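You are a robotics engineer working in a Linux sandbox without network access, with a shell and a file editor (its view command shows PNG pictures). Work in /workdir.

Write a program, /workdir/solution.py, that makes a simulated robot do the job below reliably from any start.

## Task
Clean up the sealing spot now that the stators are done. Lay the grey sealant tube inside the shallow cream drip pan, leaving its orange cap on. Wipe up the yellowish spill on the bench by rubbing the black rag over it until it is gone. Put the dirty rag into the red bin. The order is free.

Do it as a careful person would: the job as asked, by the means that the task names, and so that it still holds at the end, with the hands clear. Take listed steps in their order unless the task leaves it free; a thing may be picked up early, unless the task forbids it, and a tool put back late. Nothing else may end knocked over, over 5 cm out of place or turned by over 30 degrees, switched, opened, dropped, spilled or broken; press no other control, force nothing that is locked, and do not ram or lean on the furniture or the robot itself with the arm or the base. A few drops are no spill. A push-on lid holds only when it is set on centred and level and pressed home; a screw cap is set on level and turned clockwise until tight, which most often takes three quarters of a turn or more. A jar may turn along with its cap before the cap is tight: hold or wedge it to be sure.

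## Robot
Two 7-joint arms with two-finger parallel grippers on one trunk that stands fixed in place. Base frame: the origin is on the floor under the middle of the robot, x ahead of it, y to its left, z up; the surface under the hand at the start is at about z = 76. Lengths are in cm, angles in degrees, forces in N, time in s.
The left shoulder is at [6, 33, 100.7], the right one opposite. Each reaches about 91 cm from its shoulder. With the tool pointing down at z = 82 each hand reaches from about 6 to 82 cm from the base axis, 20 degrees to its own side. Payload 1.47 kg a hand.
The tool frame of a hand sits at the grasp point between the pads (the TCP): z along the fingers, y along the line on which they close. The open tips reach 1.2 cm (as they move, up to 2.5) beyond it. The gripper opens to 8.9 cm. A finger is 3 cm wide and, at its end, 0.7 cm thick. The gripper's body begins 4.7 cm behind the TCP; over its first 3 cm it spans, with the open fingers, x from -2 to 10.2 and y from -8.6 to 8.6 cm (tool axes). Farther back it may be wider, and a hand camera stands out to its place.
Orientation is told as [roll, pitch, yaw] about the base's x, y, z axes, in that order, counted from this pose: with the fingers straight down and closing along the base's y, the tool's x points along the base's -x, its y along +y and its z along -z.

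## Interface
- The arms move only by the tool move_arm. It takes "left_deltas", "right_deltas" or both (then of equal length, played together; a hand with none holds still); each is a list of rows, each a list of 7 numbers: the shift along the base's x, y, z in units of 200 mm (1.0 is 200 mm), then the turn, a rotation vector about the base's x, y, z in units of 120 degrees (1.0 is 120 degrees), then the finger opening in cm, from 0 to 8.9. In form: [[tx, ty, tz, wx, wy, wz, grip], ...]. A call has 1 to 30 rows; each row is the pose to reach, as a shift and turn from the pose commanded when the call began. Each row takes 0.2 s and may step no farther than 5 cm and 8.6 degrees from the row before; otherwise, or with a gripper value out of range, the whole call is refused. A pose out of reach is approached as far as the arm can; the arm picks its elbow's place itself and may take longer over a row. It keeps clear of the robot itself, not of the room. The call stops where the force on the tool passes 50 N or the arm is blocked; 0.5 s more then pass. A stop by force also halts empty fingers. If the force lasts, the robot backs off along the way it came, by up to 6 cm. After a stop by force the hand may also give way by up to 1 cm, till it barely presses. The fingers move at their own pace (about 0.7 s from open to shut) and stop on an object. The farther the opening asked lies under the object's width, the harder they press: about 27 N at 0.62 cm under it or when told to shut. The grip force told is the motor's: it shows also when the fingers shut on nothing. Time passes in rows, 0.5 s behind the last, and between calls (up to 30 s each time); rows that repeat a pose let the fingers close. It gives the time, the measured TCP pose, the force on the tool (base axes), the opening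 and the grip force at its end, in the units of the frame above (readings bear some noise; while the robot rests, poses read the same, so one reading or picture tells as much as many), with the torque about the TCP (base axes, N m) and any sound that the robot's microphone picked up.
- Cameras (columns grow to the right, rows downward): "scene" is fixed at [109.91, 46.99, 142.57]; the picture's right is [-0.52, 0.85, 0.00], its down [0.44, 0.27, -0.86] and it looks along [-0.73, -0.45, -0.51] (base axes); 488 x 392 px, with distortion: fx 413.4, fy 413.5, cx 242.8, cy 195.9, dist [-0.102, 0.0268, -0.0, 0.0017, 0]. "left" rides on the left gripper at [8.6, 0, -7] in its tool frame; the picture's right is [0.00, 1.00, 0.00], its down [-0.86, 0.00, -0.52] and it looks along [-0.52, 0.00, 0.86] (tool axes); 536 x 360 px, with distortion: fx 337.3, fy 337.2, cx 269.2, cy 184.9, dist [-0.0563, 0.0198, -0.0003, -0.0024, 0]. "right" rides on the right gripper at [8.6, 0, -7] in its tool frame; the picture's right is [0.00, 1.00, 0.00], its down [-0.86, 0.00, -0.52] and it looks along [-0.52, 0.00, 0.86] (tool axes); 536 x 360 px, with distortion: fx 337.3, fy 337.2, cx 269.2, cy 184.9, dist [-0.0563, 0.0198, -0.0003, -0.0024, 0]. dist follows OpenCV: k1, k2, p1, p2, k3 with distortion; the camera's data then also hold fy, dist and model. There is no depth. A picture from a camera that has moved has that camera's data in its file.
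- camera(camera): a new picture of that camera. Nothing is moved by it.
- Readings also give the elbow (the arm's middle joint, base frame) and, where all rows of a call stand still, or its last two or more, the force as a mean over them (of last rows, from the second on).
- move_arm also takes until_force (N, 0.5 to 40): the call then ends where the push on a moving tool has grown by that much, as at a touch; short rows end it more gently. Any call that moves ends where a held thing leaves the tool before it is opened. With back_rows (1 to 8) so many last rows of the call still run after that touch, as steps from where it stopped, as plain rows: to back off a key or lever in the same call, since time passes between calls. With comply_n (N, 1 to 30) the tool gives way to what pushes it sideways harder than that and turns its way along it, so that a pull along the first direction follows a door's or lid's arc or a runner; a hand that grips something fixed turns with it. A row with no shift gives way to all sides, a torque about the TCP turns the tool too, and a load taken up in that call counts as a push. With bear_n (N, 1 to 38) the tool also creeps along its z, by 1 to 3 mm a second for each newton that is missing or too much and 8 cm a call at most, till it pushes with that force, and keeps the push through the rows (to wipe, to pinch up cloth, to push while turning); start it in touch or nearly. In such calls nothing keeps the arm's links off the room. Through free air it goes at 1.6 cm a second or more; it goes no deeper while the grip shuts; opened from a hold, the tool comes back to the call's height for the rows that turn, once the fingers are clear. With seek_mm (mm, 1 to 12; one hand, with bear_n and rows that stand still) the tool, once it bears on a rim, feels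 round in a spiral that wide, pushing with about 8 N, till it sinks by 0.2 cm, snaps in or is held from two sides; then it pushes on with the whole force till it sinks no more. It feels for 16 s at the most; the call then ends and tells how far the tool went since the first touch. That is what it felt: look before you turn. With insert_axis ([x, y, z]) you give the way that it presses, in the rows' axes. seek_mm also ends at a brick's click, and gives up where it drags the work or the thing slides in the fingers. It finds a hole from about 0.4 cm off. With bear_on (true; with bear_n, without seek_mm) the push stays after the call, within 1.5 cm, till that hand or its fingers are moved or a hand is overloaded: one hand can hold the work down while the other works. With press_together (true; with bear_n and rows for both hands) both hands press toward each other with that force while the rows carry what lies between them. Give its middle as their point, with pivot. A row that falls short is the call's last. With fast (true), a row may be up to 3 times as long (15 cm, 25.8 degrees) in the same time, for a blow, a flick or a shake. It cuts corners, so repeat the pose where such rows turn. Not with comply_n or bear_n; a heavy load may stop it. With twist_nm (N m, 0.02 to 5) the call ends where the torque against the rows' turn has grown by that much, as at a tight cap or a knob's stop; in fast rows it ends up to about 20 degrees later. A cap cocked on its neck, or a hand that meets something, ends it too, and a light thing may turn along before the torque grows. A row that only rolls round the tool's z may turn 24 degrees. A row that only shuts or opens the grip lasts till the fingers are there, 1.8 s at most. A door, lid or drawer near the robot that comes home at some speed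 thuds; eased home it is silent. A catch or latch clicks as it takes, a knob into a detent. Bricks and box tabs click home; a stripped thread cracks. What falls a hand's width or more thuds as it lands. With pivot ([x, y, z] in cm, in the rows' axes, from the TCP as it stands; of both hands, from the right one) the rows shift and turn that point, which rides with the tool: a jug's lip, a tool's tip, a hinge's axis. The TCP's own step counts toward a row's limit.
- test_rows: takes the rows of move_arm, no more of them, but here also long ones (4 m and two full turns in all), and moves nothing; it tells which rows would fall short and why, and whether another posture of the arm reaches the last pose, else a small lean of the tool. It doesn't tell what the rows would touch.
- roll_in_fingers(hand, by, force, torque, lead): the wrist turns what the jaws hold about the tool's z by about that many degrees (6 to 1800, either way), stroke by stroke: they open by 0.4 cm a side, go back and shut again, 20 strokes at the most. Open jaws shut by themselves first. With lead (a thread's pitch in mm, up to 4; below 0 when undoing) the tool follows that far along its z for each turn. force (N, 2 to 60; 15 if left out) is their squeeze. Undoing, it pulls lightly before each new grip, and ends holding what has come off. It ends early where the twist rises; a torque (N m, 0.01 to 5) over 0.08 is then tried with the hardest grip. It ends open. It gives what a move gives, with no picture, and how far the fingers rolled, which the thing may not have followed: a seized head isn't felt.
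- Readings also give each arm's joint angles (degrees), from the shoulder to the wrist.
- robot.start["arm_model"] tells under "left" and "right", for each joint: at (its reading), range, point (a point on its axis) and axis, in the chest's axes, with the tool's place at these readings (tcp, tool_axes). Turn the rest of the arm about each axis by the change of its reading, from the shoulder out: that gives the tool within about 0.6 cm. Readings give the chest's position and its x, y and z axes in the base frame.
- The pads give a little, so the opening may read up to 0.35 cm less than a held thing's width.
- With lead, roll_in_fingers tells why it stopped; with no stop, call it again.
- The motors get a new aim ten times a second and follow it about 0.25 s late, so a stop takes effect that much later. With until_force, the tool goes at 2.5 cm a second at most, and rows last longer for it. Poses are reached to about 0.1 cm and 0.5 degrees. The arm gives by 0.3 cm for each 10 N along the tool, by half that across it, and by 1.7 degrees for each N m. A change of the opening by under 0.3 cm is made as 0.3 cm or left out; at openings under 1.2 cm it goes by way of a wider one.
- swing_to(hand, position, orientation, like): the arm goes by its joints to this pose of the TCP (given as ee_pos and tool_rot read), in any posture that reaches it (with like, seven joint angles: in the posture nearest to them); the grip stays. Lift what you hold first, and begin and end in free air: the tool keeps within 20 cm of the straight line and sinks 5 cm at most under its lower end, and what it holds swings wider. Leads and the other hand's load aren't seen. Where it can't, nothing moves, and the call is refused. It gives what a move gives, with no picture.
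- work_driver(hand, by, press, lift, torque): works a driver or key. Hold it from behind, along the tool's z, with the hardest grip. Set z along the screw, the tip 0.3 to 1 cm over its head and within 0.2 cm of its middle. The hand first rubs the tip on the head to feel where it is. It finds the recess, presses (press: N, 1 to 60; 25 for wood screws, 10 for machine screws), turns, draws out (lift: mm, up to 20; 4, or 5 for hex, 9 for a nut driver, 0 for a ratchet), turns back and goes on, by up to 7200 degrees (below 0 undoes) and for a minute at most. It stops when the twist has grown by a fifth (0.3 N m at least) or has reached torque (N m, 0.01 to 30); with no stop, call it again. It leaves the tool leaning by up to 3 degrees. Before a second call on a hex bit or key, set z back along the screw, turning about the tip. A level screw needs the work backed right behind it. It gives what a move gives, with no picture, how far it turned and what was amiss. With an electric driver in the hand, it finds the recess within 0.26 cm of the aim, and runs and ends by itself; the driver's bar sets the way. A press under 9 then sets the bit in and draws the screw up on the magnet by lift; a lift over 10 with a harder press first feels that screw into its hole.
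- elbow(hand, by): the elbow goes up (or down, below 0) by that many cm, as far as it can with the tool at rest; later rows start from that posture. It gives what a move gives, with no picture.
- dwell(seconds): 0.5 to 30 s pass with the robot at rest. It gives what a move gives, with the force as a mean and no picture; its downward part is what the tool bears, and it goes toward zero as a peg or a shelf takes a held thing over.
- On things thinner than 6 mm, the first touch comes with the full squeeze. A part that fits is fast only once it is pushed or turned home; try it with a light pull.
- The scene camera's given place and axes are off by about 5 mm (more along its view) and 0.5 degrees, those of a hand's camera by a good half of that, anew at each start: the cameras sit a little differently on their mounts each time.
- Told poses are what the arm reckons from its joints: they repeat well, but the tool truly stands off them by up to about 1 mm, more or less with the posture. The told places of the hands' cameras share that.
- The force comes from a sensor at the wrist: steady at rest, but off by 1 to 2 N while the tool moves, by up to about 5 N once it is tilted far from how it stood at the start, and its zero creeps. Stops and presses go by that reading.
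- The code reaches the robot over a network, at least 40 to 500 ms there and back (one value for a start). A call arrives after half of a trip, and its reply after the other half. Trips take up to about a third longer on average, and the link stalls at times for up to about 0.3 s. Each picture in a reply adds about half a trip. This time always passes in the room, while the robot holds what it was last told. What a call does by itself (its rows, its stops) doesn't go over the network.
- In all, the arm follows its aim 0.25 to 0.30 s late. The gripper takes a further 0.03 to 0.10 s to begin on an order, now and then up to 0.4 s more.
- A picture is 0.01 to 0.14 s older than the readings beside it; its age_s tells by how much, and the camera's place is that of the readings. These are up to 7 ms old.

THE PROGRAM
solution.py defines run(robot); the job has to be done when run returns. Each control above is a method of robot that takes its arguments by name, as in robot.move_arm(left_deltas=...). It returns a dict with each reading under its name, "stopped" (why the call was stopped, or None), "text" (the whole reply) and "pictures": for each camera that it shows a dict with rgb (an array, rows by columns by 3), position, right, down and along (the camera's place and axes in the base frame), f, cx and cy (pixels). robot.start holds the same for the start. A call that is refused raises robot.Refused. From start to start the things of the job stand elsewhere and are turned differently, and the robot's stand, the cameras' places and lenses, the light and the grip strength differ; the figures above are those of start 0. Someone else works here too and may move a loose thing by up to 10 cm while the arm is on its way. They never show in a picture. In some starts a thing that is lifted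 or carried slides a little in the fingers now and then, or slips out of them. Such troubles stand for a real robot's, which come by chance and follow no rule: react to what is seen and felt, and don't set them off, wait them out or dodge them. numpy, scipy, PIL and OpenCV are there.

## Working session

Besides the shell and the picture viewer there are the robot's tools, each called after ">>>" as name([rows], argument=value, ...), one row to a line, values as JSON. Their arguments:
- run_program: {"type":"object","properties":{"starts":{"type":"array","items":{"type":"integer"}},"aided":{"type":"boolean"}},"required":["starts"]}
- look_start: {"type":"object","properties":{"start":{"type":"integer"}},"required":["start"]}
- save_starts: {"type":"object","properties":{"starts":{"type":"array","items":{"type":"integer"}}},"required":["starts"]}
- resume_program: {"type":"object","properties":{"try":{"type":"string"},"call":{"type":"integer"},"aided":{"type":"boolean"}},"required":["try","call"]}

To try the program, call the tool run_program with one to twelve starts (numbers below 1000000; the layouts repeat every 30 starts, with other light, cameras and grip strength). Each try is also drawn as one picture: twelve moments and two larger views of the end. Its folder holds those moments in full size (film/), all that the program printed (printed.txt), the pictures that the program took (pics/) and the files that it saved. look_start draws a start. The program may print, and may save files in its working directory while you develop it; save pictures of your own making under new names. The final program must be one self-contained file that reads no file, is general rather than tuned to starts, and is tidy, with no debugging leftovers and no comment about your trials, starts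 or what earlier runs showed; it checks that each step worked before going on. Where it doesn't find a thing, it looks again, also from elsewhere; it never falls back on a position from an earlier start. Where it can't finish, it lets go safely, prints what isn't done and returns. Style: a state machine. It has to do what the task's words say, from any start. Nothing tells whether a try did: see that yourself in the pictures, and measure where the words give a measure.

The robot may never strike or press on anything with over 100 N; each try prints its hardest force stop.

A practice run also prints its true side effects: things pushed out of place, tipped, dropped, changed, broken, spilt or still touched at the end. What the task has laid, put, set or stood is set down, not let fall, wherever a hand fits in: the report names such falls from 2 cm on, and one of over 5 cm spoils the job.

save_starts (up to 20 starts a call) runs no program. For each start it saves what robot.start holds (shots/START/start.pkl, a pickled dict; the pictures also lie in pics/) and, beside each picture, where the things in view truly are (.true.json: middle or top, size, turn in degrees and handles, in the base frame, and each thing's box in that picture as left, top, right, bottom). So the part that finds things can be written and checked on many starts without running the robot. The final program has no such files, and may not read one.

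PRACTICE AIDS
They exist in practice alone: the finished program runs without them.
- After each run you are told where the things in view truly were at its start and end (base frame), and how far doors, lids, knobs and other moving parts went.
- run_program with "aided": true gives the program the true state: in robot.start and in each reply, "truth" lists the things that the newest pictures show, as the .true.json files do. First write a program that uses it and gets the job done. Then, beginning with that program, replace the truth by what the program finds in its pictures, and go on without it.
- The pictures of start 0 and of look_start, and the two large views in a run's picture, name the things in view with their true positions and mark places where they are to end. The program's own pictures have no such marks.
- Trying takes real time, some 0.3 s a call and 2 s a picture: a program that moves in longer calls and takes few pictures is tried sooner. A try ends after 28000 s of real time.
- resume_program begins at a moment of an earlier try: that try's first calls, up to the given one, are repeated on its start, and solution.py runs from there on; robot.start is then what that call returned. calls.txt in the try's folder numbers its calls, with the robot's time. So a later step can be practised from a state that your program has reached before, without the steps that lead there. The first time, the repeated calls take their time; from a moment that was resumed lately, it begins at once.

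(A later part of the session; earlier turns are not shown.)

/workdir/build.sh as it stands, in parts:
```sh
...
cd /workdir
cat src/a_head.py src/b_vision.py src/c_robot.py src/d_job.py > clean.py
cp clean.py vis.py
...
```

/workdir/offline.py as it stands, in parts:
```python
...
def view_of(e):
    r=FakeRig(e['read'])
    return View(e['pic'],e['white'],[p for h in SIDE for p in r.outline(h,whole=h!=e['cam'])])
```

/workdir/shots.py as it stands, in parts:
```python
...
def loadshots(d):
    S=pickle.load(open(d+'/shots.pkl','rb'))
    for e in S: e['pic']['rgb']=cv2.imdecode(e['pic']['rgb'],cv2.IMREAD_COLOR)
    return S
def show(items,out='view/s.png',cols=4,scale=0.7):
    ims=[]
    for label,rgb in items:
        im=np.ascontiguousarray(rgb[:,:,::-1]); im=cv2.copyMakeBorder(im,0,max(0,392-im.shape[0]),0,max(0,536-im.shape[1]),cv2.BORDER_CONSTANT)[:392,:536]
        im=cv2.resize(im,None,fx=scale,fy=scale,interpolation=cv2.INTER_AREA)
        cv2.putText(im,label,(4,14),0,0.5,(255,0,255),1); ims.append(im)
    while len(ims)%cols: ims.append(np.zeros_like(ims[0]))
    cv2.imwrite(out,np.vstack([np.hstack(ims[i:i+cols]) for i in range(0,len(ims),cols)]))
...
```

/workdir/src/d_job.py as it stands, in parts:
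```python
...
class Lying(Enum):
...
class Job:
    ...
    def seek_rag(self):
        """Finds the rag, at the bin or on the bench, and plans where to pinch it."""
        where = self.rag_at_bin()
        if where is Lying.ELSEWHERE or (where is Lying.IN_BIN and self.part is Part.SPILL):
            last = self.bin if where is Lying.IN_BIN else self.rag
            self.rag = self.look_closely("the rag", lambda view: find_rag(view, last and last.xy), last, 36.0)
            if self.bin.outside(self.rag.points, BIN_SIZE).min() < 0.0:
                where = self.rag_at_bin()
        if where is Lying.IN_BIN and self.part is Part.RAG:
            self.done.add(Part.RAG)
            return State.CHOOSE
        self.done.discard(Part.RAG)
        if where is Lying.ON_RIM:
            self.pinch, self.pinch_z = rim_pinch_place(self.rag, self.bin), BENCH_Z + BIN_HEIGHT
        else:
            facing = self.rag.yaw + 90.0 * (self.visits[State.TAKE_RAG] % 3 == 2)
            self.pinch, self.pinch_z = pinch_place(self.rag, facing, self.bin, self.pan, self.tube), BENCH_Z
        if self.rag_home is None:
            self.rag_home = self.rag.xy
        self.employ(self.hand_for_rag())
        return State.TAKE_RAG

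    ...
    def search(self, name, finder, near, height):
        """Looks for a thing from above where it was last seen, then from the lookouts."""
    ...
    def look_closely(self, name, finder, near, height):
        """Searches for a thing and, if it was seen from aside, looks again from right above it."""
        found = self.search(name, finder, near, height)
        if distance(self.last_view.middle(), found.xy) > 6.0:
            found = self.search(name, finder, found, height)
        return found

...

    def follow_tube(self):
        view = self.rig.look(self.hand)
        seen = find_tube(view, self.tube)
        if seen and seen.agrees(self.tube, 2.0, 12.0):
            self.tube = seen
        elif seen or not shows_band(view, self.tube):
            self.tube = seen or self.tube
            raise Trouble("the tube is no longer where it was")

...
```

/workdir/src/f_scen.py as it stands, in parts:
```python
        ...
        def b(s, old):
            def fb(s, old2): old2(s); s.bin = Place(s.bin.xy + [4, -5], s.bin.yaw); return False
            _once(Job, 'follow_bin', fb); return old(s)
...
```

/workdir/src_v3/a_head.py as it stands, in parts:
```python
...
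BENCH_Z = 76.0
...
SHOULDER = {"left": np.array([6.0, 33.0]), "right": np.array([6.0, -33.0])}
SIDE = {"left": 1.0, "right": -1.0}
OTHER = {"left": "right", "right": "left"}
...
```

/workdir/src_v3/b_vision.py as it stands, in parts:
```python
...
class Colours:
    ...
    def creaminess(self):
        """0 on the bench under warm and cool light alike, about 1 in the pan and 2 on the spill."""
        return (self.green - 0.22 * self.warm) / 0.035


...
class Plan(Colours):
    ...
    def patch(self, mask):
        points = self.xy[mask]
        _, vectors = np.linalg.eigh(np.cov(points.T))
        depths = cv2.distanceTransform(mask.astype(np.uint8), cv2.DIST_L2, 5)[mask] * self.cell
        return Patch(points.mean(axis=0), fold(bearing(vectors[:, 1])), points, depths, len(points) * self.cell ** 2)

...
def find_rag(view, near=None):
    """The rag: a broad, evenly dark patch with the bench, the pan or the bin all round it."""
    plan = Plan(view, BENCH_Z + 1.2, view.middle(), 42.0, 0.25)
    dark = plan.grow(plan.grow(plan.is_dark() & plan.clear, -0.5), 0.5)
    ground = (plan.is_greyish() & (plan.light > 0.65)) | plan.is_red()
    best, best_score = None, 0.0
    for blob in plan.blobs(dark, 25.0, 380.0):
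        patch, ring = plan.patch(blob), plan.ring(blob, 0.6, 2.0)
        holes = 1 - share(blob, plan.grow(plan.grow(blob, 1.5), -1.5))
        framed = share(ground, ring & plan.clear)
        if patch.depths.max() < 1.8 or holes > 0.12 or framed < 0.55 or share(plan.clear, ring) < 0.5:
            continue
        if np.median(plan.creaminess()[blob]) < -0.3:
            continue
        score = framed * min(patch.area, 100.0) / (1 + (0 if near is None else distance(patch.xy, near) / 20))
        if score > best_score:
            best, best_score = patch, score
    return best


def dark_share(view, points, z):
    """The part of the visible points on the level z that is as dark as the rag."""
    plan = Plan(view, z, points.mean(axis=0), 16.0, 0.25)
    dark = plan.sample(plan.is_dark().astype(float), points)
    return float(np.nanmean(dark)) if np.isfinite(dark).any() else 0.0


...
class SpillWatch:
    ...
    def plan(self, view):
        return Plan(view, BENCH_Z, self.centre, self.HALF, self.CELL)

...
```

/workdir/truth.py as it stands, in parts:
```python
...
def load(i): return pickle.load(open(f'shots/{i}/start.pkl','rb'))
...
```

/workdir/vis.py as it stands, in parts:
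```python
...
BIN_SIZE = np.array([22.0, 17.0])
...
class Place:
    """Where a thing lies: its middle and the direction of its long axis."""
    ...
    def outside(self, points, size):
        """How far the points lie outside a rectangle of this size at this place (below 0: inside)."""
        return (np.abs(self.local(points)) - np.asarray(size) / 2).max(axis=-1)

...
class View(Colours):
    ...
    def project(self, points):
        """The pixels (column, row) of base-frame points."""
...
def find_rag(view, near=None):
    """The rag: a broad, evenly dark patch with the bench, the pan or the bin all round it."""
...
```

```bash
cd /workdir && grep -n "TROUBLE\|^[A-Z]" runs/017_start46/log.txt | cut -c1-200
```

```text
1:PREPARE tube None pan None rag None bin None spill None pinch None res None clean 0
4:SEEK_TUBE tube (49.1,-12.7,-1) pan (67.2,-3.7,-88) rag (49.4,6.3,36) bin None spill (59.8,-23.8,-73) pinch None res None clean 1
7:APPROACH_TUBE tube (49.0,-12.6,-2) pan (67.4,-3.7,-89) rag (49.4,6.3,36) bin None spill (59.8,-23.8,-73) pinch None res None clean 1
11:TAKE_TUBE tube (48.9,-12.7,-1) pan (67.4,-3.7,-89) rag (49.4,6.3,36) bin None spill (59.8,-23.8,-73) pinch None res None clean 1
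17:LAY_TUBE tube (48.9,-12.7,-1) pan (67.4,-3.7,-89) rag (49.4,6.3,36) bin None spill (59.8,-23.8,-73) pinch None res None clean 1
24:SEEK_TUBE tube (67.4,-3.7,-89) pan (67.4,-3.7,-89) rag (49.4,6.3,36) bin None spill (59.8,-23.8,-73) pinch None res None clean 1
27:SEEK_SPILL tube (67.7,-3.6,-56) pan (67.7,-3.5,-89) rag (49.4,6.3,36) bin None spill (59.8,-23.8,-73) pinch None res None clean 1
30:SEEK_RAG tube (67.7,-3.6,-56) pan (67.7,-3.5,-89) rag (49.4,6.3,36) bin None spill (59.8,-23.8,-75) pinch None res 484 clean 1
33:TAKE_RAG tube (67.7,-3.6,-56) pan (67.7,-3.5,-89) rag (49.2,6.8,34) bin (47.7,32.1,95) spill (59.8,-23.8,-75) pinch (49.2,7.0,34) res 484 clean 1
38:WIPE tube (67.7,-3.6,-56) pan (67.7,-3.5,-89) rag (49.2,6.8,34) bin (47.7,32.1,95) spill (59.8,-23.8,-75) pinch (49.2,7.0,34) res 484 clean 1
46:CHECK_SPILL tube (67.7,-3.6,-56) pan (67.7,-3.5,-89) rag (49.2,6.8,34) bin (47.7,32.1,95) spill (59.8,-23.8,-75) pinch (49.2,7.0,34) res 484 clean 1
48:WIPE tube (67.7,-3.6,-56) pan (67.7,-3.5,-89) rag (49.2,6.8,34) bin (47.7,32.1,95) spill (59.8,-23.8,-75) pinch (49.2,7.0,34) res 208 clean 0
56:CHECK_SPILL tube (67.7,-3.6,-56) pan (67.7,-3.5,-89) rag (49.2,6.8,34) bin (47.7,32.1,95) spill (59.8,-23.8,-75) pinch (49.2,7.0,34) res 208 clean 0
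58:WIPE tube (67.7,-3.6,-56) pan (67.7,-3.5,-89) rag (49.2,6.8,34) bin (47.7,32.1,95) spill (59.8,-23.8,-75) pinch (49.2,7.0,34) res 0 clean 1
66:CHECK_SPILL tube (67.7,-3.6,-56) pan (67.7,-3.5,-89) rag (49.2,6.8,34) bin (47.7,32.1,95) spill (59.8,-23.8,-75) pinch (49.2,7.0,34) res 0 clean 1
68:BIN_RAG tube (67.7,-3.6,-56) pan (67.7,-3.5,-89) rag (49.2,6.8,34) bin (47.7,32.1,95) spill (59.8,-23.8,-75) pinch (49.2,7.0,34) res 0 clean 2
82:SEEK_RAG tube (67.7,-3.6,-56) pan (67.7,-3.5,-89) rag (47.7,32.1,95) bin (47.7,32.1,95) spill (59.8,-23.8,-75) pinch (49.2,7.0,34) res 0 clean 2
84:SEEK_RAG tube (67.7,-3.6,-56) pan (67.7,-3.5,-89) rag (47.7,32.1,95) bin (47.7,32.1,95) spill (59.8,-23.8,-75) pinch (49.2,7.0,34) res 0 clean 1
97:TAKE_RAG tube (67.7,-3.6,-56) pan (67.7,-3.5,-89) rag (48.6,32.0,66) bin (47.7,32.1,95) spill (59.8,-23.8,-75) pinch (48.0,30.6,66) res 0 clean 1
102:WIPE tube (67.7,-3.6,-56) pan (67.7,-3.5,-89) rag (48.6,32.0,66) bin (47.7,32.1,95) spill (59.8,-23.8,-75) pinch (48.0,30.6,66) res 0 clean 1
103:SET_DOWN tube (67.7,-3.6,-56) pan (67.7,-3.5,-89) rag (48.6,32.0,66) bin (47.7,32.1,95) spill (59.8,-23.8,-75) pinch (48.0,30.6,66) res 0 clean 1
110:SEEK_RAG tube (67.7,-3.6,-56) pan (67.7,-3.5,-89) rag (49.2,6.8,0) bin (47.7,32.1,95) spill (59.8,-23.8,-75) pinch (48.0,30.6,66) res 0 clean 1
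118:TAKE_RAG tube (67.7,-3.6,-56) pan (67.7,-3.5,-89) rag (36.4,4.9,-83) bin (47.7,32.1,95) spill (59.8,-23.8,-75) pinch (36.5,5.1,7) res 0 clean 1
120:  TROUBLE Trouble('the rag is no longer where it was')
121:RECOVER tube (67.7,-3.6,-56) pan (67.7,-3.5,-89) rag (36.4,4.9,-83) bin (47.7,32.1,95) spill (59.8,-23.8,-75) pinch (36.5,5.1,7) res 0 clean 1
128:SEEK_RAG tube (67.7,-3.6,-56) pan (67.7,-3.5,-89) rag (36.4,4.9,-83) bin (47.7,32.1,95) spill (59.8,-23.8,-75) pinch (36.5,5.1,7) res 0 clean 1
133:TAKE_RAG tube (67.7,-3.6,-56) pan (67.7,-3.5,-89) rag (50.6,7.0,12) bin (47.7,32.1,95) spill (59.8,-23.8,-75) pinch (51.1,6.9,12) res 0 clean 1
138:WIPE tube (67.7,-3.6,-56) pan (67.7,-3.5,-89) rag (50.6,7.0,12) bin (47.7,32.1,95) spill (59.8,-23.8,-75) pinch (51.1,6.9,12) res 0 clean 1
146:CHECK_SPILL tube (67.7,-3.6,-56) pan (67.7,-3.5,-89) rag (50.6,7.0,12) bin (47.7,32.1,95) spill (59.8,-23.8,-75) pinch (51.1,6.9,12) res 0 clean 1
148:BIN_RAG tube (67.7,-3.6,-56) pan (67.7,-3.5,-89) rag (50.6,7.0,12) bin (47.7,32.1,95) spill (59.8,-23.8,-75) pinch (51.1,6.9,12) res 0 clean 2
162:SEEK_RAG tube (67.7,-3.6,-56) pan (67.7,-3.5,-89) rag (47.7,32.1,95) bin (47.7,32.1,95) spill (59.8,-23.8,-75) pinch (51.1,6.9,12) res 0 clean 2
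163:REVIEW tube (67.7,-3.6,-56) pan (67.7,-3.5,-89) rag (47.7,32.1,95) bin (47.7,32.1,95) spill (59.8,-23.8,-75) pinch (51.1,6.9,12) res 0 clean 2
167:FINISH tube (67.7,-3.6,-56) pan (67.6,-3.8,-89) rag (47.7,32.1,95) bin (47.7,32.1,95) spill (59.8,-23.8,-75) pinch (51.1,6.9,12) res 0 clean 2
```

View /workdir/runs/017_start46/film.png

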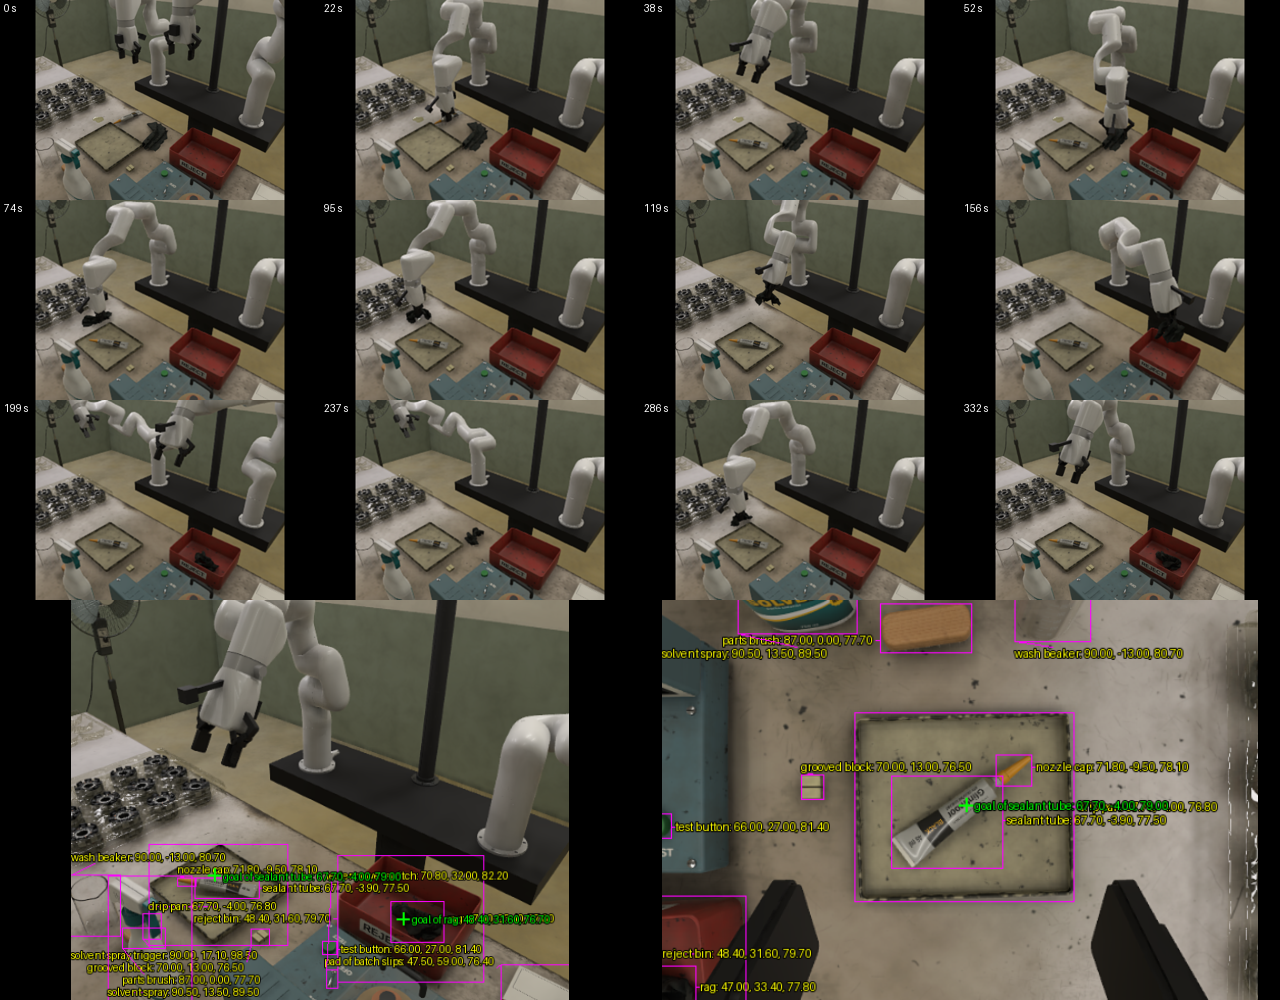

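```bash
cd /workdir && cat shots.py; sed -n 110,133p runs/017_start46/log.txt | cut -c1-200; python3 - <<'E'
import pickle
S=pickle.load(open('runs/017_start46/shots.pkl','rb'))
for i,e in enumerate(S): print(i,e['tag'],e['cam'],e['n'],end=' | ')
E
```

```text
import pickle,sys,cv2,numpy as np,glob
def loadshots(d):
    S=pickle.load(open(d+'/shots.pkl','rb'))
    for e in S: e['pic']['rgb']=cv2.imdecode(e['pic']['rgb'],cv2.IMREAD_COLOR)
    return S
def show(items,out='view/s.png',cols=4,scale=0.7):
    ims=[]
    for label,rgb in items:
        im=np.ascontiguousarray(rgb[:,:,::-1]); im=cv2.copyMakeBorder(im,0,max(0,392-im.shape[0]),0,max(0,536-im.shape[1]),cv2.BORDER_CONSTANT)[:392,:536]
        im=cv2.resize(im,None,fx=scale,fy=scale,interpolation=cv2.INTER_AREA)
        cv2.putText(im,label,(4,14),0,0.5,(255,0,255),1); ims.append(im)
    while len(ims)%cols: ims.append(np.zeros_like(ims[0]))
    cv2.imwrite(out,np.vstack([np.hstack(ims[i:i+cols]) for i in range(0,len(ims),cols)]))
if __name__=='__main__':
    d=sys.argv[1]; tags=sys.argv[2].split(','); cams=sys.argv[3].split(',') if len(sys.argv)>3 else ['left','right','scene']
    lo=int(sys.argv[4]) if len(sys.argv)>4 else 0
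    show([(f"{e['n']} {e['tag']} {e['cam']}",e['pic']['rgb']) for e in loadshots(d) if (e['tag'] in tags or tags==['all']) and e['cam'] in cams and e['n']>=lo][:16])
SEEK_RAG tube (67.7,-3.6,-56) pan (67.7,-3.5,-89) rag (49.2,6.8,0) bin (47.7,32.1,95) spill (59.8,-23.8,-75) pinch (48.0,30.6,66) res 0 clean 1
    136 test_rows every row is in reach
    137 move_arm l 8  t 227.6 [44.1, 32.1, 101.6] [0, 31, 180] F [0.7, 1.0, 0.9] w 8.88 0.0 j [14, -42, -12, 156, -16, 36, 13]  
    139 test_rows every row is in reach
    140 move_arm l 8  t 230.4 [47.0, 6.6, 101.6] [0, 31, -180] F [0.5, 1.2, 0.9] w 8.88 0.1 j [14, -15, 23, 133, -22, 38, 52]  
    142 move_arm l 1  t 231.9 [47.0, 6.7, 104.0] [0, 31, 180] F [0.9, 1.0, 0.9] w 8.88 0.1 j [15, -16, 22, 130, -19, 42, 50]  
    143 swing_to l 0  t 237.1 [36.0, 62.0, 109.9] [-35, 0, 0] F [-0.4, -0.2, 1.1] w 8.88 0.0 j [76, -76, -59, 79, -38, 126, -174]  
    144 swing_to r 0  t 242.2 [48.3, -11.9, 113.5] [0, 31, -180] F [0.4, -0.5, 0.6] w 8.83 0.1 j [30, -21, 2, 121, -18, 55, 40]  
TAKE_RAG tube (67.7,-3.6,-56) pan (67.7,-3.5,-89) rag (36.4,4.9,-83) bin (47.7,32.1,95) spill (59.8,-23.8,-75) pinch (36.5,5.1,7) res 0 clean 1
    145 move_arm r 11  t 245.1 [36.5, 5.1, 83.5] [0, 0, -173] F [0.2, 0.0, 0.1] w 6.45 0.1 j [39, 14, 12, 123, -5, 44, 48]  
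  TROUBLE Trouble('the rag is no longer where it was')
RECOVER tube (67.7,-3.6,-56) pan (67.7,-3.5,-89) rag (36.4,4.9,-83) bin (47.7,32.1,95) spill (59.8,-23.8,-75) pinch (36.5,5.1,7) res 0 clean 1
    147 dwell r 0  t 246.6 [36.5, 5.1, 83.6] [0, 0, -173] F [0.2, 0.0, 0.1] w 6.45 0.0 j [39, 14, 12, 123, -5, 44, 48]  
    148 move_arm r 3  t 247.9 [36.5, 5.1, 83.6] [0, 0, -173] F [0.2, 0.1, 0.3] w 6.45 0.1 j [39, 14, 12, 123, -5, 44, 48]  
    149 move_arm r 2  t 249.0 [36.5, 5.1, 87.0] [0, 0, -173] F [0.3, 0.1, 0.7] w 6.45 0.0 j [39, 11, 13, 121, -4, 49, 48]  
    150 move_arm r 4  t 250.5 [36.5, 5.1, 96.0] [0, 0, -173] F [0.3, 0.2, 0.2] w 6.45 0.1 j [38, 4, 14, 113, -2, 63, 46]  
    151 move_arm r 3  t 251.8 [36.4, 5.1, 104.0] [0, 0, -173] F [0.4, 0.0, 0.1] w 6.45 0.1 j [38, 2, 14, 103, -1, 76, 45]  
    152 swing_to r 0  t 253.2 [48.3, -12.0, 113.6] [0, 31, -180] F [0.4, -0.5, 0.4] w 6.45 0.1 j [27, -21, 4, 121, -17, 55, 38]  
SEEK_RAG tube (67.7,-3.6,-56) pan (67.7,-3.5,-89) rag (36.4,4.9,-83) bin (47.7,32.1,95) spill (59.8,-23.8,-75) pinch (36.5,5.1,7) res 0 clean 1
    155 test_rows every row is in reach
    156 move_arm r 8  t 256.4 [32.6, 5.0, 101.6] [0, 31, -180] F [0.6, -0.6, 0.4] w 8.83 0.0 j [34, -14, 30, 129, -27, 52, 78]  
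    158 test_rows every row is in reach
    159 move_arm r 5  t 258.6 [46.6, 7.0, 101.6] [0, 31, 180] F [0.4, -0.5, 0.1] w 8.83 0.1 j [27, 5, 26, 111, -36, 50, 73]  
TAKE_RAG tube (67.7,-3.6,-56) pan (67.7,-3.5,-89) rag (50.6,7.0,12) bin (47.7,32.1,95) spill (59.8,-23.8,-75) pinch (51.1,6.9,12) res 0 clean 1
0 prepare right 3 | 1 seek_tube right 6 | 2 seek_tube scene 7 | 3 approach_tube right 9 | 4 approach_tube scene 11 | 5 approach_tube right 13 | 6 lay_tube scene 19 | 7 lay_tube scene 22 | 8 lay_tube scene 24 | 9 seek_tube right 30 | 10 seek_tube scene 31 | 11 seek_spill right 34 | 12 seek_rag left 35 | 13 seek_rag right 36 | 14 seek_rag right 39 | 15 take_rag right 41 | 16 take_rag right 43 | 17 wipe scene 46 | 18 check_spill right 55 | 19 wipe scene 56 | 20 check_spill right 65 | 21 wipe scene 66 | 22 check_spill right 75 | 23 bin_rag left 76 | 24 bin_rag right 77 | 25 bin_rag left 85 | 26 bin_rag right 86 | 27 bin_rag left 88 | 28 bin_rag right 89 | 29 bin_rag left 91 | 30 bin_rag right 92 | 31 bin_rag left 94 | 32 bin_rag right 95 | 33 seek_rag left 99 | 34 seek_rag right 100 | 35 seek_rag left 102 | 36 seek_rag right 103 | 37 seek_rag right 107 | 38 seek_rag right 110 | 39 seek_rag right 114 | 40 seek_rag right 117 | 41 seek_rag left 118 | 42 seek_rag right 119 | 43 take_rag left 123 | 44 take_rag left 125 | 45 seek_rag left 134 | 46 seek_rag right 135 | 47 seek_rag left 138 | 48 seek_rag left 141 | 49 take_rag right 146 | 50 seek_rag left 153 | 51 seek_rag right 154 | 52 seek_rag right 157 | 53 seek_rag right 160 | 54 take_rag right 162 | 55 take_rag right 164 | 56 wipe scene 167 | 57 check_spill right 176 | 58 bin_rag left 177 | 59 bin_rag right 178 | 60 bin_rag left 186 | 61 bin_rag right 187 | 62 bin_rag left 189 | 63 bin_rag right 190 | 64 bin_rag left 192 |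 65 bin_rag right 193 | 66 bin_rag left 195 | 67 bin_rag right 196 | 68 seek_rag left 200 | 69 seek_rag right 201 | 70 review right 203 | 71 review right 206 | 72 review scene 207 | 
```

```bash
cd /workdir && python3 - <<'E'
from shots import *
S=loadshots('runs/017_start46')
show([(f"{i} {S[i]['n']} {S[i]['tag']} {S[i]['cam']}",S[i]['pic']['rgb']) for i in (37,38,39,40,47,48,49,52,53)],cols=3,scale=0.8)
E
```

```text
(no output)
```

View /workdir/view/s.png

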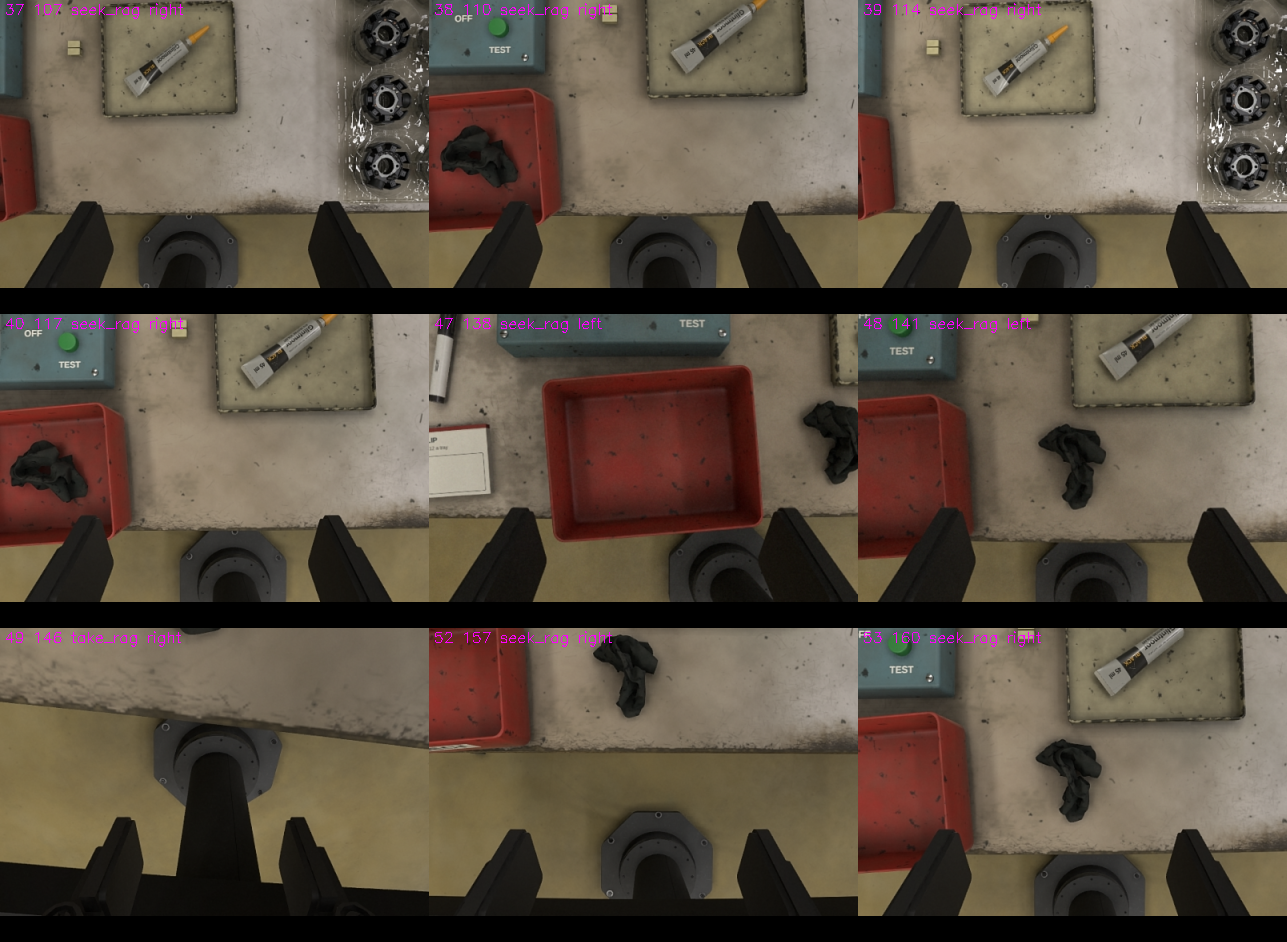

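```bash
cd /workdir && python3 - <<'E'
p='src/b_vision.py'; s=open(p).read()
old='''        if np.median(plan.creaminess()[blob]) < -0.3:
            continue
        score = framed'''
new='''        if np.median(plan.creaminess()[blob]) < -0.3 or share_on_foot(view, patch.points) > 0.9:
            continue
        score = framed'''
assert old in s
s=s.replace(old,new)
old='''def dark_share(view, points, z):'''
new='''def share_on_foot(view, points):
    """The part of these bench points that lies in line with the robot's own foot and column, which are dark too."""
    x, y = (view.origin[:2] + (points - view.origin[:2]) * view.origin[2] / (view.origin[2] - BENCH_Z)).T
    return np.mean((x < FOOT_RADIUS) & (np.abs(y) < FOOT_RADIUS))


def dark_share(view, points, z):'''
s=s.replace(old,new)
open(p,'w').write(s)
p='src/a_head.py'; s=open(p).read()
s=s.replace('''SIDE = {"left": 1.0''','''FOOT_RADIUS = 27.0
SIDE = {"left": 1.0''')
open(p,'w').write(s)
E
./build.sh dev; cat offline.py | head -40; ls runs | wc -l; nproc
```

```text
1297 clean.py
import glob,pickle,cv2,numpy as np
import vis
from vis import *
from shots import loadshots,show
class FakeRig(Rig):
    def __init__(s,read): s.reading=read
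def view_of(e):
    r=FakeRig(e['read'])
    return View(e['pic'],e['white'],[p for h in SIDE for p in r.outline(h,whole=h!=e['cam'])])
75
2
```

```bash
cd /workdir && cat > footcheck.py <<'E'
from offline import *
import vis
keep=vis.share_on_foot
out=[];n=0;top=[]
for d in sorted(glob.glob('runs/*')):
    try: S=loadshots(d)
    except Exception: continue
    for e in S:
        if e['cam']=='scene' or e['tag'] not in ('prepare','seek_rag','seek_tube','seek_spill','review'): continue
        if abs(e['pic']['along'][2])<0.95: continue
        v=view_of(e); n+=1
        vis.share_on_foot=lambda *a:0.0
        a=find_rag(v)
        if a is None: continue
        sh=keep(v,a.points)
        if sh>0.5:
            vis.share_on_foot=keep; b=find_rag(v)
            print(d,e['n'],e['tag'],np.round(a.xy),round(a.area),round(sh,2),None if b is None else np.round(b.xy))
            if sh>0.75: out.append((f"{d[5:]} {e['n']} {sh:.2f}",e['pic']['rgb']))
print(n)
show(out[:16])
E
timeout 560 python3 footcheck.py 2>/dev/null | tail -60
```

```text
runs/012_start21 92 seek_tube [50.  2.] 131 0.6 [50.  2.]
runs/012_start21 112 seek_tube [50.  2.] 130 0.59 [50.  2.]
runs/012_start21 132 seek_tube [50.  2.] 130 0.59 [50.  2.]
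runs/012_start22 27 seek_tube [51.  2.] 90 0.54 [51.  2.]
runs/012_start26 27 seek_rag [38. -3.] 215 0.61 [38. -3.]
runs/013_start21 74 seek_tube [39. -9.] 54 1.0 [55.  4.]
runs/013_start21 98 seek_tube [51.  2.] 86 0.52 [51.  2.]
runs/013_start37 3 prepare [40. -3.] 142 0.69 [40. -3.]
runs/013_start37 6 seek_tube [40. -4.] 101 0.54 [40. -4.]
runs/013_start37 31 seek_tube [40. -4.] 99 0.54 [40. -4.]
runs/013_start37 117 seek_tube [40. -9.] 36 1.0 [51. -1.]
runs/014_start31 89 seek_tube [51.  2.] 103 0.56 [51.  2.]
runs/014_start37 3 prepare [40. -3.] 142 0.68 [40. -3.]
runs/014_start37 6 seek_tube [40. -4.] 98 0.53 [40. -4.]
runs/014_start37 31 seek_tube [40. -4.] 101 0.54 [40. -4.]
runs/014_start37 56 seek_tube [37. -9.] 36 1.0 None
runs/014_start39 3 prepare [40. -3.] 133 0.69 [40. -3.]
runs/014_start39 6 seek_tube [40. -4.] 97 0.55 [40. -4.]
runs/014_start39 31 seek_tube [40. -4.] 97 0.53 [40. -4.]
runs/014_start39 48 seek_tube [40. -5.] 97 0.63 [40. -5.]
runs/014_start39 68 seek_tube [40. -5.] 104 0.65 [40. -5.]
runs/014_start40 3 prepare [40.  1.] 116 0.57 [40.  1.]
runs/014_start40 6 seek_tube [40.  1.] 96 0.51 [40.  1.]
runs/015_start1019 3 prepare [39. -3.] 130 0.71 [39. -3.]
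runs/015_start1019 6 seek_tube [40. -4.] 98 0.57 [40. -4.]
runs/015_start1019 30 seek_tube [41. -3.] 93 0.84 [41. -3.]
runs/015_start1027 3 prepare [39. -3.] 136 0.7 [39. -3.]
runs/015_start1027 6 seek_tube [40. -4.] 99 0.56 [40. -4.]
runs/015_start1030 3 prepare [40.  1.] 115 0.58 [40.  1.]
runs/015_start1030 6 seek_tube [40.  1.] 100 0.52 [40.  1.]
runs/015_start1031 3 prepare [39. -3.] 132 0.69 [39. -3.]
runs/015_start1031 6 seek_tube [40. -4.] 97 0.54 [40. -4.]
runs/016_start41 3 prepare [40. -3.] 132 0.67 [40. -3.]
runs/016_start41 6 seek_tube [40. -4.] 107 0.55 [40. -4.]
runs/016_start41 105 seek_rag [29. -6.] 54 1.0 [43. 21.]
runs/016_start41 111 seek_rag [29. -6.] 51 1.0 [43. 21.]
runs/016_start41 113 seek_rag [29. -7.] 62 1.0 [43. 21.]
runs/016_start41 129 seek_rag [29. -7.] 64 1.0 [43. 20.]
runs/016_start41 150 seek_rag [29. -7.] 63 1.0 [43. 20.]
runs/016_start41 171 seek_rag [29. -6.] 57 1.0 [43. 20.]
runs/016_start41 192 seek_rag [29. -6.] 52 1.0 [43. 20.]
runs/016_start41 198 seek_rag [29. -6.] 52 1.0 [43. 20.]
runs/016_start41 200 seek_rag [29. -6.] 54 1.0 [43. 20.]
runs/016_start41 216 seek_rag [29. -7.] 60 1.0 [43. 20.]
runs/016_start41 237 seek_rag [29. -6.] 58 1.0 [43. 20.]
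runs/016_start41 258 seek_rag [29. -7.] 67 1.0 [43. 20.]
runs/016_start42 30 seek_tube [46.  2.] 92 0.64 [46.  2.]
runs/016_start42 33 seek_rag [46.  1.] 96 0.64 [46.  1.]
runs/016_start44 28 seek_rag [36. -8.] 142 0.8 [36. -8.]
runs/016_start44 31 seek_rag [35. -3.] 214 0.68 [35. -3.]
runs/016_start44 37 seek_rag [36. -6.] 224 0.82 [36. -6.]
runs/016_start44 47 seek_rag [36. -6.] 210 0.81 [36. -6.]
runs/016_start44 53 seek_rag [36. -6.] 234 0.82 [36. -6.]
runs/016_start44 59 seek_rag [36. -5.] 208 0.81 [36. -5.]
runs/017_start41 3 prepare [40. -3.] 133 0.67 [40. -3.]
runs/017_start41 6 seek_tube [40. -4.] 103 0.55 [40. -4.]
runs/017_start41 102 seek_rag [25. 14.] 92 1.0 None
runs/017_start45 3 prepare [40.  1.] 123 0.57 [40.  1.]
runs/017_start46 141 seek_rag [36.  5.] 104 1.0 [51.  7.]
463
```

```bash
cd /workdir && python3 - <<'E' 2>/dev/null
from offline import *
out=[]
for d,n in (('runs/012_start26',27),('runs/016_start44',28),('runs/016_start44',31),('runs/016_start44',37),('runs/015_start1019',30),('runs/015_start1019',33)):
    S=loadshots(d)
    e=[e for e in S if e['n']>=n and e['cam']!='scene' and abs(e['pic']['along'][2])>0.95][0]
    v=view_of(e); a=find_rag(v); im=e['pic']['rgb'].copy()
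    if a:
        px=v.project(np.c_[a.points,np.full(len(a.points),77.2)])[a.depths<0.4]
        for u,w in px.astype(int): cv2.circle(im,(int(u),int(w)),1,(0,255,0),-1)
    out.append((f"{d} {e['n']}",im))
show(out,cols=3,scale=0.8)
E
```

```text
(no output)
```

View /workdir/view/s.png

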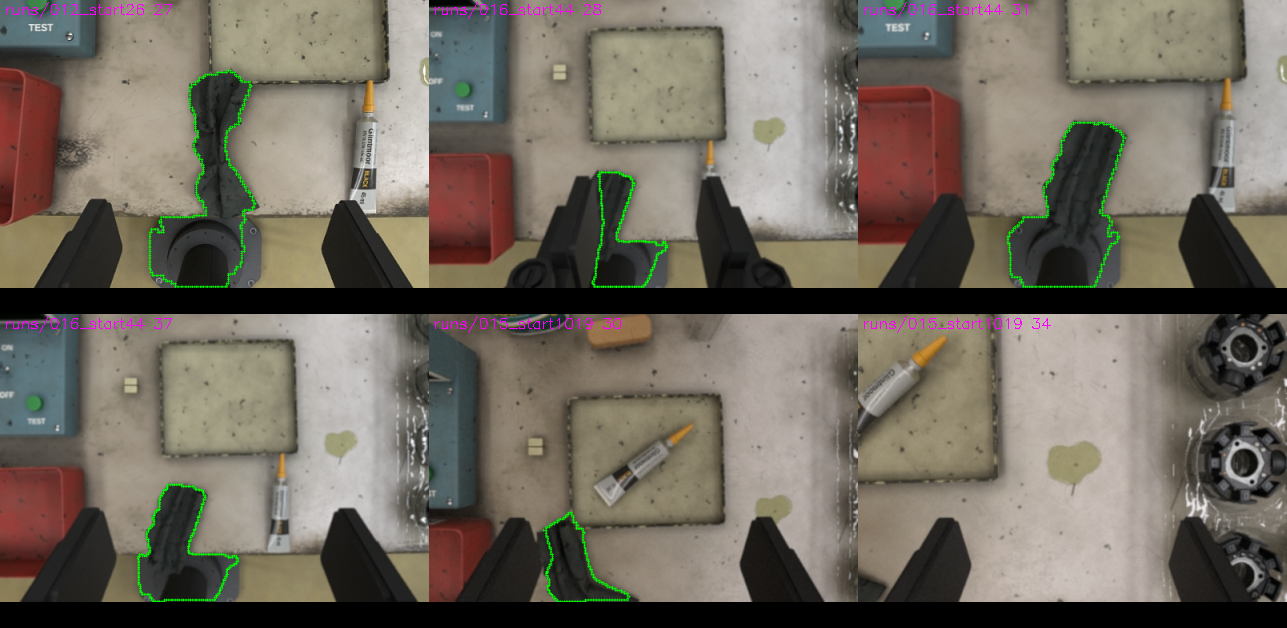

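```bash
cd /workdir && python3 - <<'E'
p='src/d_job.py'; s=open(p).read()
old=s[s.index("            last = self.bin if where is Lying.IN_BIN else self.rag\n"):s.index("            if self.bin.outside(self.rag.points, BIN_SIZE).min() < 0.0:")]
new='''            self.locate_rag(self.bin if where is Lying.IN_BIN else self.rag)
'''
s=s.replace(old,new)
old='''    def follow_tube(self):'''
new='''    def locate_rag(self, last):
        """Finds the rag from above and, if the robot's foot shows right behind it, again from nearer the robot."""
        def finder(view):
            return find_rag(view, last and last.xy)

        self.rag = self.look_closely("the rag", finder, last, 36.0)
        if share_on_foot(self.last_view, self.rag.points) > 0.5:
            self.rag = self.search("the rag", finder, Place(self.rag.xy - [8.0, 0.0], 0.0), 36.0)

    def follow_tube(self):'''
s=s.replace(old,new)
open(p,'w').write(s)
E
grep -n "def seek_rag" -A24 src/d_job.py; python3 mkscen.py 44=ragedge 47=ragedge 48=ragedge && ./build.sh dev src/f_scen.py
```

```text
358:    def seek_rag(self):
359-        """Finds the rag, at the bin or on the bench, and plans where to pinch it."""
360-        where = self.rag_at_bin()
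361-        if where is Lying.ELSEWHERE or (where is Lying.IN_BIN and self.part is Part.SPILL):
362-            self.locate_rag(self.bin if where is Lying.IN_BIN else self.rag)
363-            if self.bin.outside(self.rag.points, BIN_SIZE).min() < 0.0:
364-                where = self.rag_at_bin()
365-        if where is Lying.IN_BIN and self.part is Part.RAG:
366-            self.done.add(Part.RAG)
367-            return State.CHOOSE
368-        self.done.discard(Part.RAG)
369-        if where is Lying.ON_RIM:
370-            self.pinch, self.pinch_z = rim_pinch_place(self.rag, self.bin), BENCH_Z + BIN_HEIGHT
371-        else:
372-            facing = self.rag.yaw + 90.0 * (self.visits[State.TAKE_RAG] % 3 == 2)
373-            self.pinch, self.pinch_z = pinch_place(self.rag, facing, self.bin, self.pan, self.tube), BENCH_Z
374-        if self.rag_home is None:
375-            self.rag_home = self.rag.xy
376-        self.employ(self.hand_for_rag())
377-        return State.TAKE_RAG
378-
379-    def take_rag(self):
380-        """Sets the open fingers on the rag and draws them shut over the surface, which gathers a fold."""
381-        hand = self.hand
382-        self.rig.travel(hand, Pose(at(self.pinch.xy, self.pinch_z + 7.5), attitude(self.pinch.yaw)), RAG_OPENING)
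1305 clean.py
```

>>> run_program(starts=[44,47,48], aided=true)

```text
start 44: the program ran to its end; ended at 75 s after 68 calls; force stops 0; side effects: rag was laid on the spill, not wiped over it; picture: runs/018_start44/film.png
truly, at the start (base frame, cm): sealant tube middle [44.3, -23.0, 77.2], turned 0.0 degrees; drip pan middle [62.7, -14.0, 76.8], turned -89.0 degrees; rag middle [45.0, -3.1, 76.9], its own corners [[37.1, -2.0, 76.1], [38.3, -11.1, 76.6], [53.6, -2.2, 77.0], [51.6, 3.3, 76.0]], 59% lying open; reject bin middle [42.2, 22.2, 79.7], turned 91.0 degrees; nozzle cap middle [51.1, -23.0, 77.8], turned 0.0 degrees; sealed stator middle [44.0, -50.3, 80.2], turned 157.0 degrees; test button middle [61.0, 17.0, 81.4], slid to -0.0 (shut 0.0, open 0.4); bare stator middle [43.8, -50.6, 77.4], turned -109.0 degrees; bare stator middle [55.0, -50.4, 80.2], turned -90.0 degrees; bare stator middle [54.8, -50.6, 77.4], turned -58.0 degrees; tester power switch middle [65.8, 22.0, 82.2], turned to -0.0 degrees (shut 0.0, open 50.0)
truly, at the end (base frame, cm): sealant tube middle [44.3, -23.0, 77.2], turned 0.0 degrees; drip pan middle [62.7, -14.0, 76.8], turned -89.0 degrees; rag middle [42.7, 22.7, 77.4], its own corners [[40.1, 16.0, 76.4], [48.3, 15.0, 76.5], [43.8, 30.7, 76.5], [38.2, 29.8, 76.4]], 47% lying open; reject bin middle [42.2, 22.2, 79.7], turned 91.0 degrees; test button middle [61.0, 17.0, 81.4], slid to -0.0 (shut 0.0, open 0.4); rubber stamp middle [41.0, 64.0, 79.9], turned -86.0 degrees; tester lid middle [64.2, 31.5, 84.7], turned to -0.0 degrees (shut 0.0, open 95.0); tester power switch middle [65.8, 22.0, 82.2], turned to -0.0 degrees (shut 0.0, open 50.0); contact pad middle [64.5, 31.5, 83.7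], slid to -0.0 (shut 0.0, open 0.3); pad of batch slips middle [42.5, 49.0, 76.4], turned -86.0 degrees; ink pad middle [58.5, 61.5, 76.8], turned -90.0 degrees; insulation tester middle [68.0, 26.0, 82.7], turned -90.0 degrees; grooved block middle [65.0, 3.0, 76.5], turned -90.0 degrees; marker pen middle [57.0, 48.5, 76.9], turned -8.0 degrees
truly, parts that move: test button slides from 0 (shut) to 4 (open) mm: -0 at the start, -0 to -0 on the way, -0 at the end; tester power switch turns from 0 (shut) to 50 (open) degrees: -0 at the start, -0 to -0 on the way, -0 at the end; solvent spray trigger turns from 0 (shut) to 20 (open) degrees: -0 at the start, -0 to -0 on the way, -0 at the end; tester lid turns from 0 (shut) to 95 (open) degrees: -0 at the start, -0 to -0 on the way, -0 at the end; contact pad slides from 0 (shut) to 3 (open) mm: -0 at the start, -0 to -0 on the way, -0 at the end; tool drawer slides from 0 (shut) to 300 (open) mm: 0 at the start, 0 to 0 on the way, 0 at the end
scenario ragedge
BIN_RAG: injected slip
Done: laying the tube in the drip pan
Done: wiping up the spill
Done: putting the rag into the red bin
visits {'SEEK_RAG': 3, 'TAKE_RAG': 2, 'BIN_RAG': 2} t 74.6

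start 47: the program ran to its end; ended at 103 s after 76 calls; force stops 0; side effects: rag was laid on the spill, not wiped over it; picture: runs/018_start47/film.png
truly, at the start (base frame, cm): sealant tube middle [49.3, -23.0, 77.2], turned 0.0 degrees; drip pan middle [67.7, -14.0, 76.8], turned -89.0 degrees; rag middle [50.0, -3.1, 76.9], its own corners [[42.1, -2.0, 76.1], [43.3, -11.1, 76.6], [58.6, -2.2, 77.0], [56.6, 3.3, 76.0]], 59% lying open; reject bin middle [48.0, 25.1, 79.7], turned -86.0 degrees; nozzle cap middle [56.1, -23.0, 77.8], turned 0.0 degrees; sealed stator middle [49.0, -50.3, 80.2], turned 157.0 degrees; bare stator middle [48.8, -50.6, 77.4], turned -109.0 degrees; bare stator middle [60.0, -50.4, 80.2], turned -90.0 degrees; bare stator middle [59.8, -50.6, 77.4], turned -58.0 degrees; sealed stator middle [49.0, -62.5, 80.2], turned -62.0 degrees; bare stator middle [71.0, -50.5, 80.2], turned 160.0 degrees; bare stator middle [48.8, -62.6, 77.4], turned 28.0 degrees; test button middle [66.0, 17.0, 81.4], slid to -0.0 (shut 0.0, open 0.4); bare stator middle [70.8, -50.5, 77.4], turned -7.0 degrees; sealed stator middle [59.9, -62.4, 80.2], turned -28.0 degrees
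truly, at the end (base frame, cm): sealant tube middle [49.3, -23.0, 77.2], turned 0.0 degrees; drip pan middle [67.7, -14.0, 76.8], turned -89.0 degrees; rag middle [48.2, 24.5, 77.5], its own corners [[43.0, 21.3, 76.5], [48.3, 16.7, 76.5], [49.7, 32.6, 76.7], [45.6, 30.1, 76.4]], 40% lying open; reject bin middle [48.0, 25.1, 79.7], turned -86.0 degrees; sealed stator middle [49.0, -62.5, 80.2], turned -62.0 degrees; sealed stator middle [49.0, -50.3, 80.2], turned 157.0 degrees; sealed stator middle [48.7, -74.3, 80.2], turned 100.0 degrees; bare stator middle [48.8, -62.6, 77.4], turned 28.0 degrees; bare stator middle [48.8, -50.6, 77.4], turned -109.0 degrees; test button middle [66.0, 17.0, 81.4], slid to -0.0 (shut 0.0, open 0.4); bare stator middle [48.9, -74.6, 77.4], turned 165.0 degrees; sealed stator middle [59.9, -62.4, 80.2], turned -28.0 degrees; tester power switch middle [70.8, 22.0, 82.2], turned to -0.0 degrees (shut 0.0, open 50.0); bare stator middle [60.0, -50.4, 80.2], turned -90.0 degrees; sealed stator middle [60.0, -74.4, 80.2], turned 85.0 degrees; bare stator middle [59.8, -62.6, 77.4], turned 79.0 degrees
truly, parts that move: test button slides from 0 (shut) to 4 (open) mm: -0 at the start, -0 to -0 on the way, -0 at the end; tester power switch turns from 0 (shut) to 50 (open) degrees: -0 at the start, -0 to -0 on the way, -0 at the end; tester lid turns from 0 (shut) to 95 (open) degrees: -0 at the start, -0 to -0 on the way, -0 at the end; contact pad slides from 0 (shut) to 3 (open) mm: -0 at the start, -0 to -0 on the way, -0 at the end; solvent spray trigger turns from 0 (shut) to 20 (open) degrees: -0 at the start, -0 to -0 on the way, -0 at the end; tool drawer slides from 0 (shut) to 300 (open) mm: 0 at the start, 0 to 0 on the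 way, 0 at the end
scenario ragedge
BIN_RAG: injected slip
TAKE_RAG: the rag is no longer where it was
Done: laying the tube in the drip pan
Done: wiping up the spill
Done: putting the rag into the red bin
visits {'SEEK_RAG': 4, 'TAKE_RAG': 3, 'BIN_RAG': 2, 'RECOVER': 2} t 102.0

start 48: the program ran to its end; ended at 85 s after 70 calls; force stops 0; side effects: rag was laid on the spill, not wiped over it; picture: runs/018_start48/film.png
truly, at the start (base frame, cm): sealant tube middle [44.3, -18.0, 77.2], turned 0.0 degrees; drip pan middle [62.7, -9.0, 76.8], turned -89.0 degrees; rag middle [45.0, 1.9, 76.9], its own corners [[37.1, 3.0, 76.1], [38.3, -6.1, 76.6], [53.6, 2.8, 77.0], [51.6, 8.3, 76.0]], 59% lying open; reject bin middle [42.2, 25.5, 79.7], turned 84.0 degrees; nozzle cap middle [51.1, -18.0, 77.8], turned 0.0 degrees; sealed stator middle [44.0, -45.3, 80.2], turned 157.0 degrees; bare stator middle [55.0, -45.4, 80.2], turned -90.0 degrees; bare stator middle [43.8, -45.6, 77.4], turned -109.0 degrees; bare stator middle [54.8, -45.6, 77.4], turned -58.0 degrees; bare stator middle [66.0, -45.5, 80.2], turned 160.0 degrees; test button middle [61.0, 22.0, 81.4], slid to -0.0 (shut 0.0, open 0.4); bare stator middle [65.8, -45.5, 77.4], turned -7.0 degrees; sealed stator middle [44.0, -57.5, 80.2], turned -62.0 degrees; sealed stator middle [54.9, -57.4, 80.2], turned -28.0 degrees
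truly, at the end (base frame, cm): sealant tube middle [44.3, -18.0, 77.2], turned 0.0 degrees; drip pan middle [62.7, -9.0, 76.8], turned -89.0 degrees; rag middle [42.6, 25.9, 77.4], its own corners [[37.9, 20.8, 76.5], [42.2, 18.2, 76.5], [45.2, 33.7, 76.5], [41.6, 33.5, 76.4]], 41% lying open; reject bin middle [42.2, 25.5, 79.7], turned 84.0 degrees; rubber stamp middle [41.0, 69.0, 79.9], turned -86.0 degrees; test button middle [61.0, 22.0, 81.4], slid to -0.0 (shut 0.0, open 0.4); pad of batch slips middle [42.5, 54.0, 76.4], turned -86.0 degrees; tester power switch middle [65.8, 27.0, 82.2], turned to -0.0 degrees (shut 0.0, open 50.0); tester lid middle [64.2, 36.5, 84.7], turned to -0.0 degrees (shut 0.0, open 95.0); contact pad middle [64.5, 36.5, 83.7], slid to -0.0 (shut 0.0, open 0.3); ink pad middle [58.5, 66.5, 76.8], turned -90.0 degrees; grooved block middle [65.0, 8.0, 76.5], turned -90.0 degrees; marker pen middle [57.0, 53.5, 76.9], turned -8.0 degrees; insulation tester middle [68.0, 31.0, 82.7], turned -90.0 degrees
truly, parts that move: test button slides from 0 (shut) to 4 (open) mm: -0 at the start, -0 to -0 on the way, -0 at the end; tester power switch turns from 0 (shut) to 50 (open) degrees: -0 at the start, -0 to -0 on the way, -0 at the end; tester lid turns from 0 (shut) to 95 (open) degrees: -0 at the start, -0 to -0 on the way, -0 at the end; contact pad slides from 0 (shut) to 3 (open) mm: -0 at the start, -0 to -0 on the way, -0 at the end; tool drawer slides from 0 (shut) to 300 (open) mm: 0 at the start, 0 to 0 on the way, 0 at the end; solvent spray trigger turns from 0 (shut) to 20 (open) degrees: -0 at the start, -0 to -0 on the way, -0 at the end
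scenario ragedge
BIN_RAG: injected slip
Done: laying the tube in the drip pan
Done: wiping up the spill
Done: putting the rag into the red bin
visits {'SEEK_RAG': 3, 'TAKE_RAG': 2, 'BIN_RAG': 2} t 84.6
```

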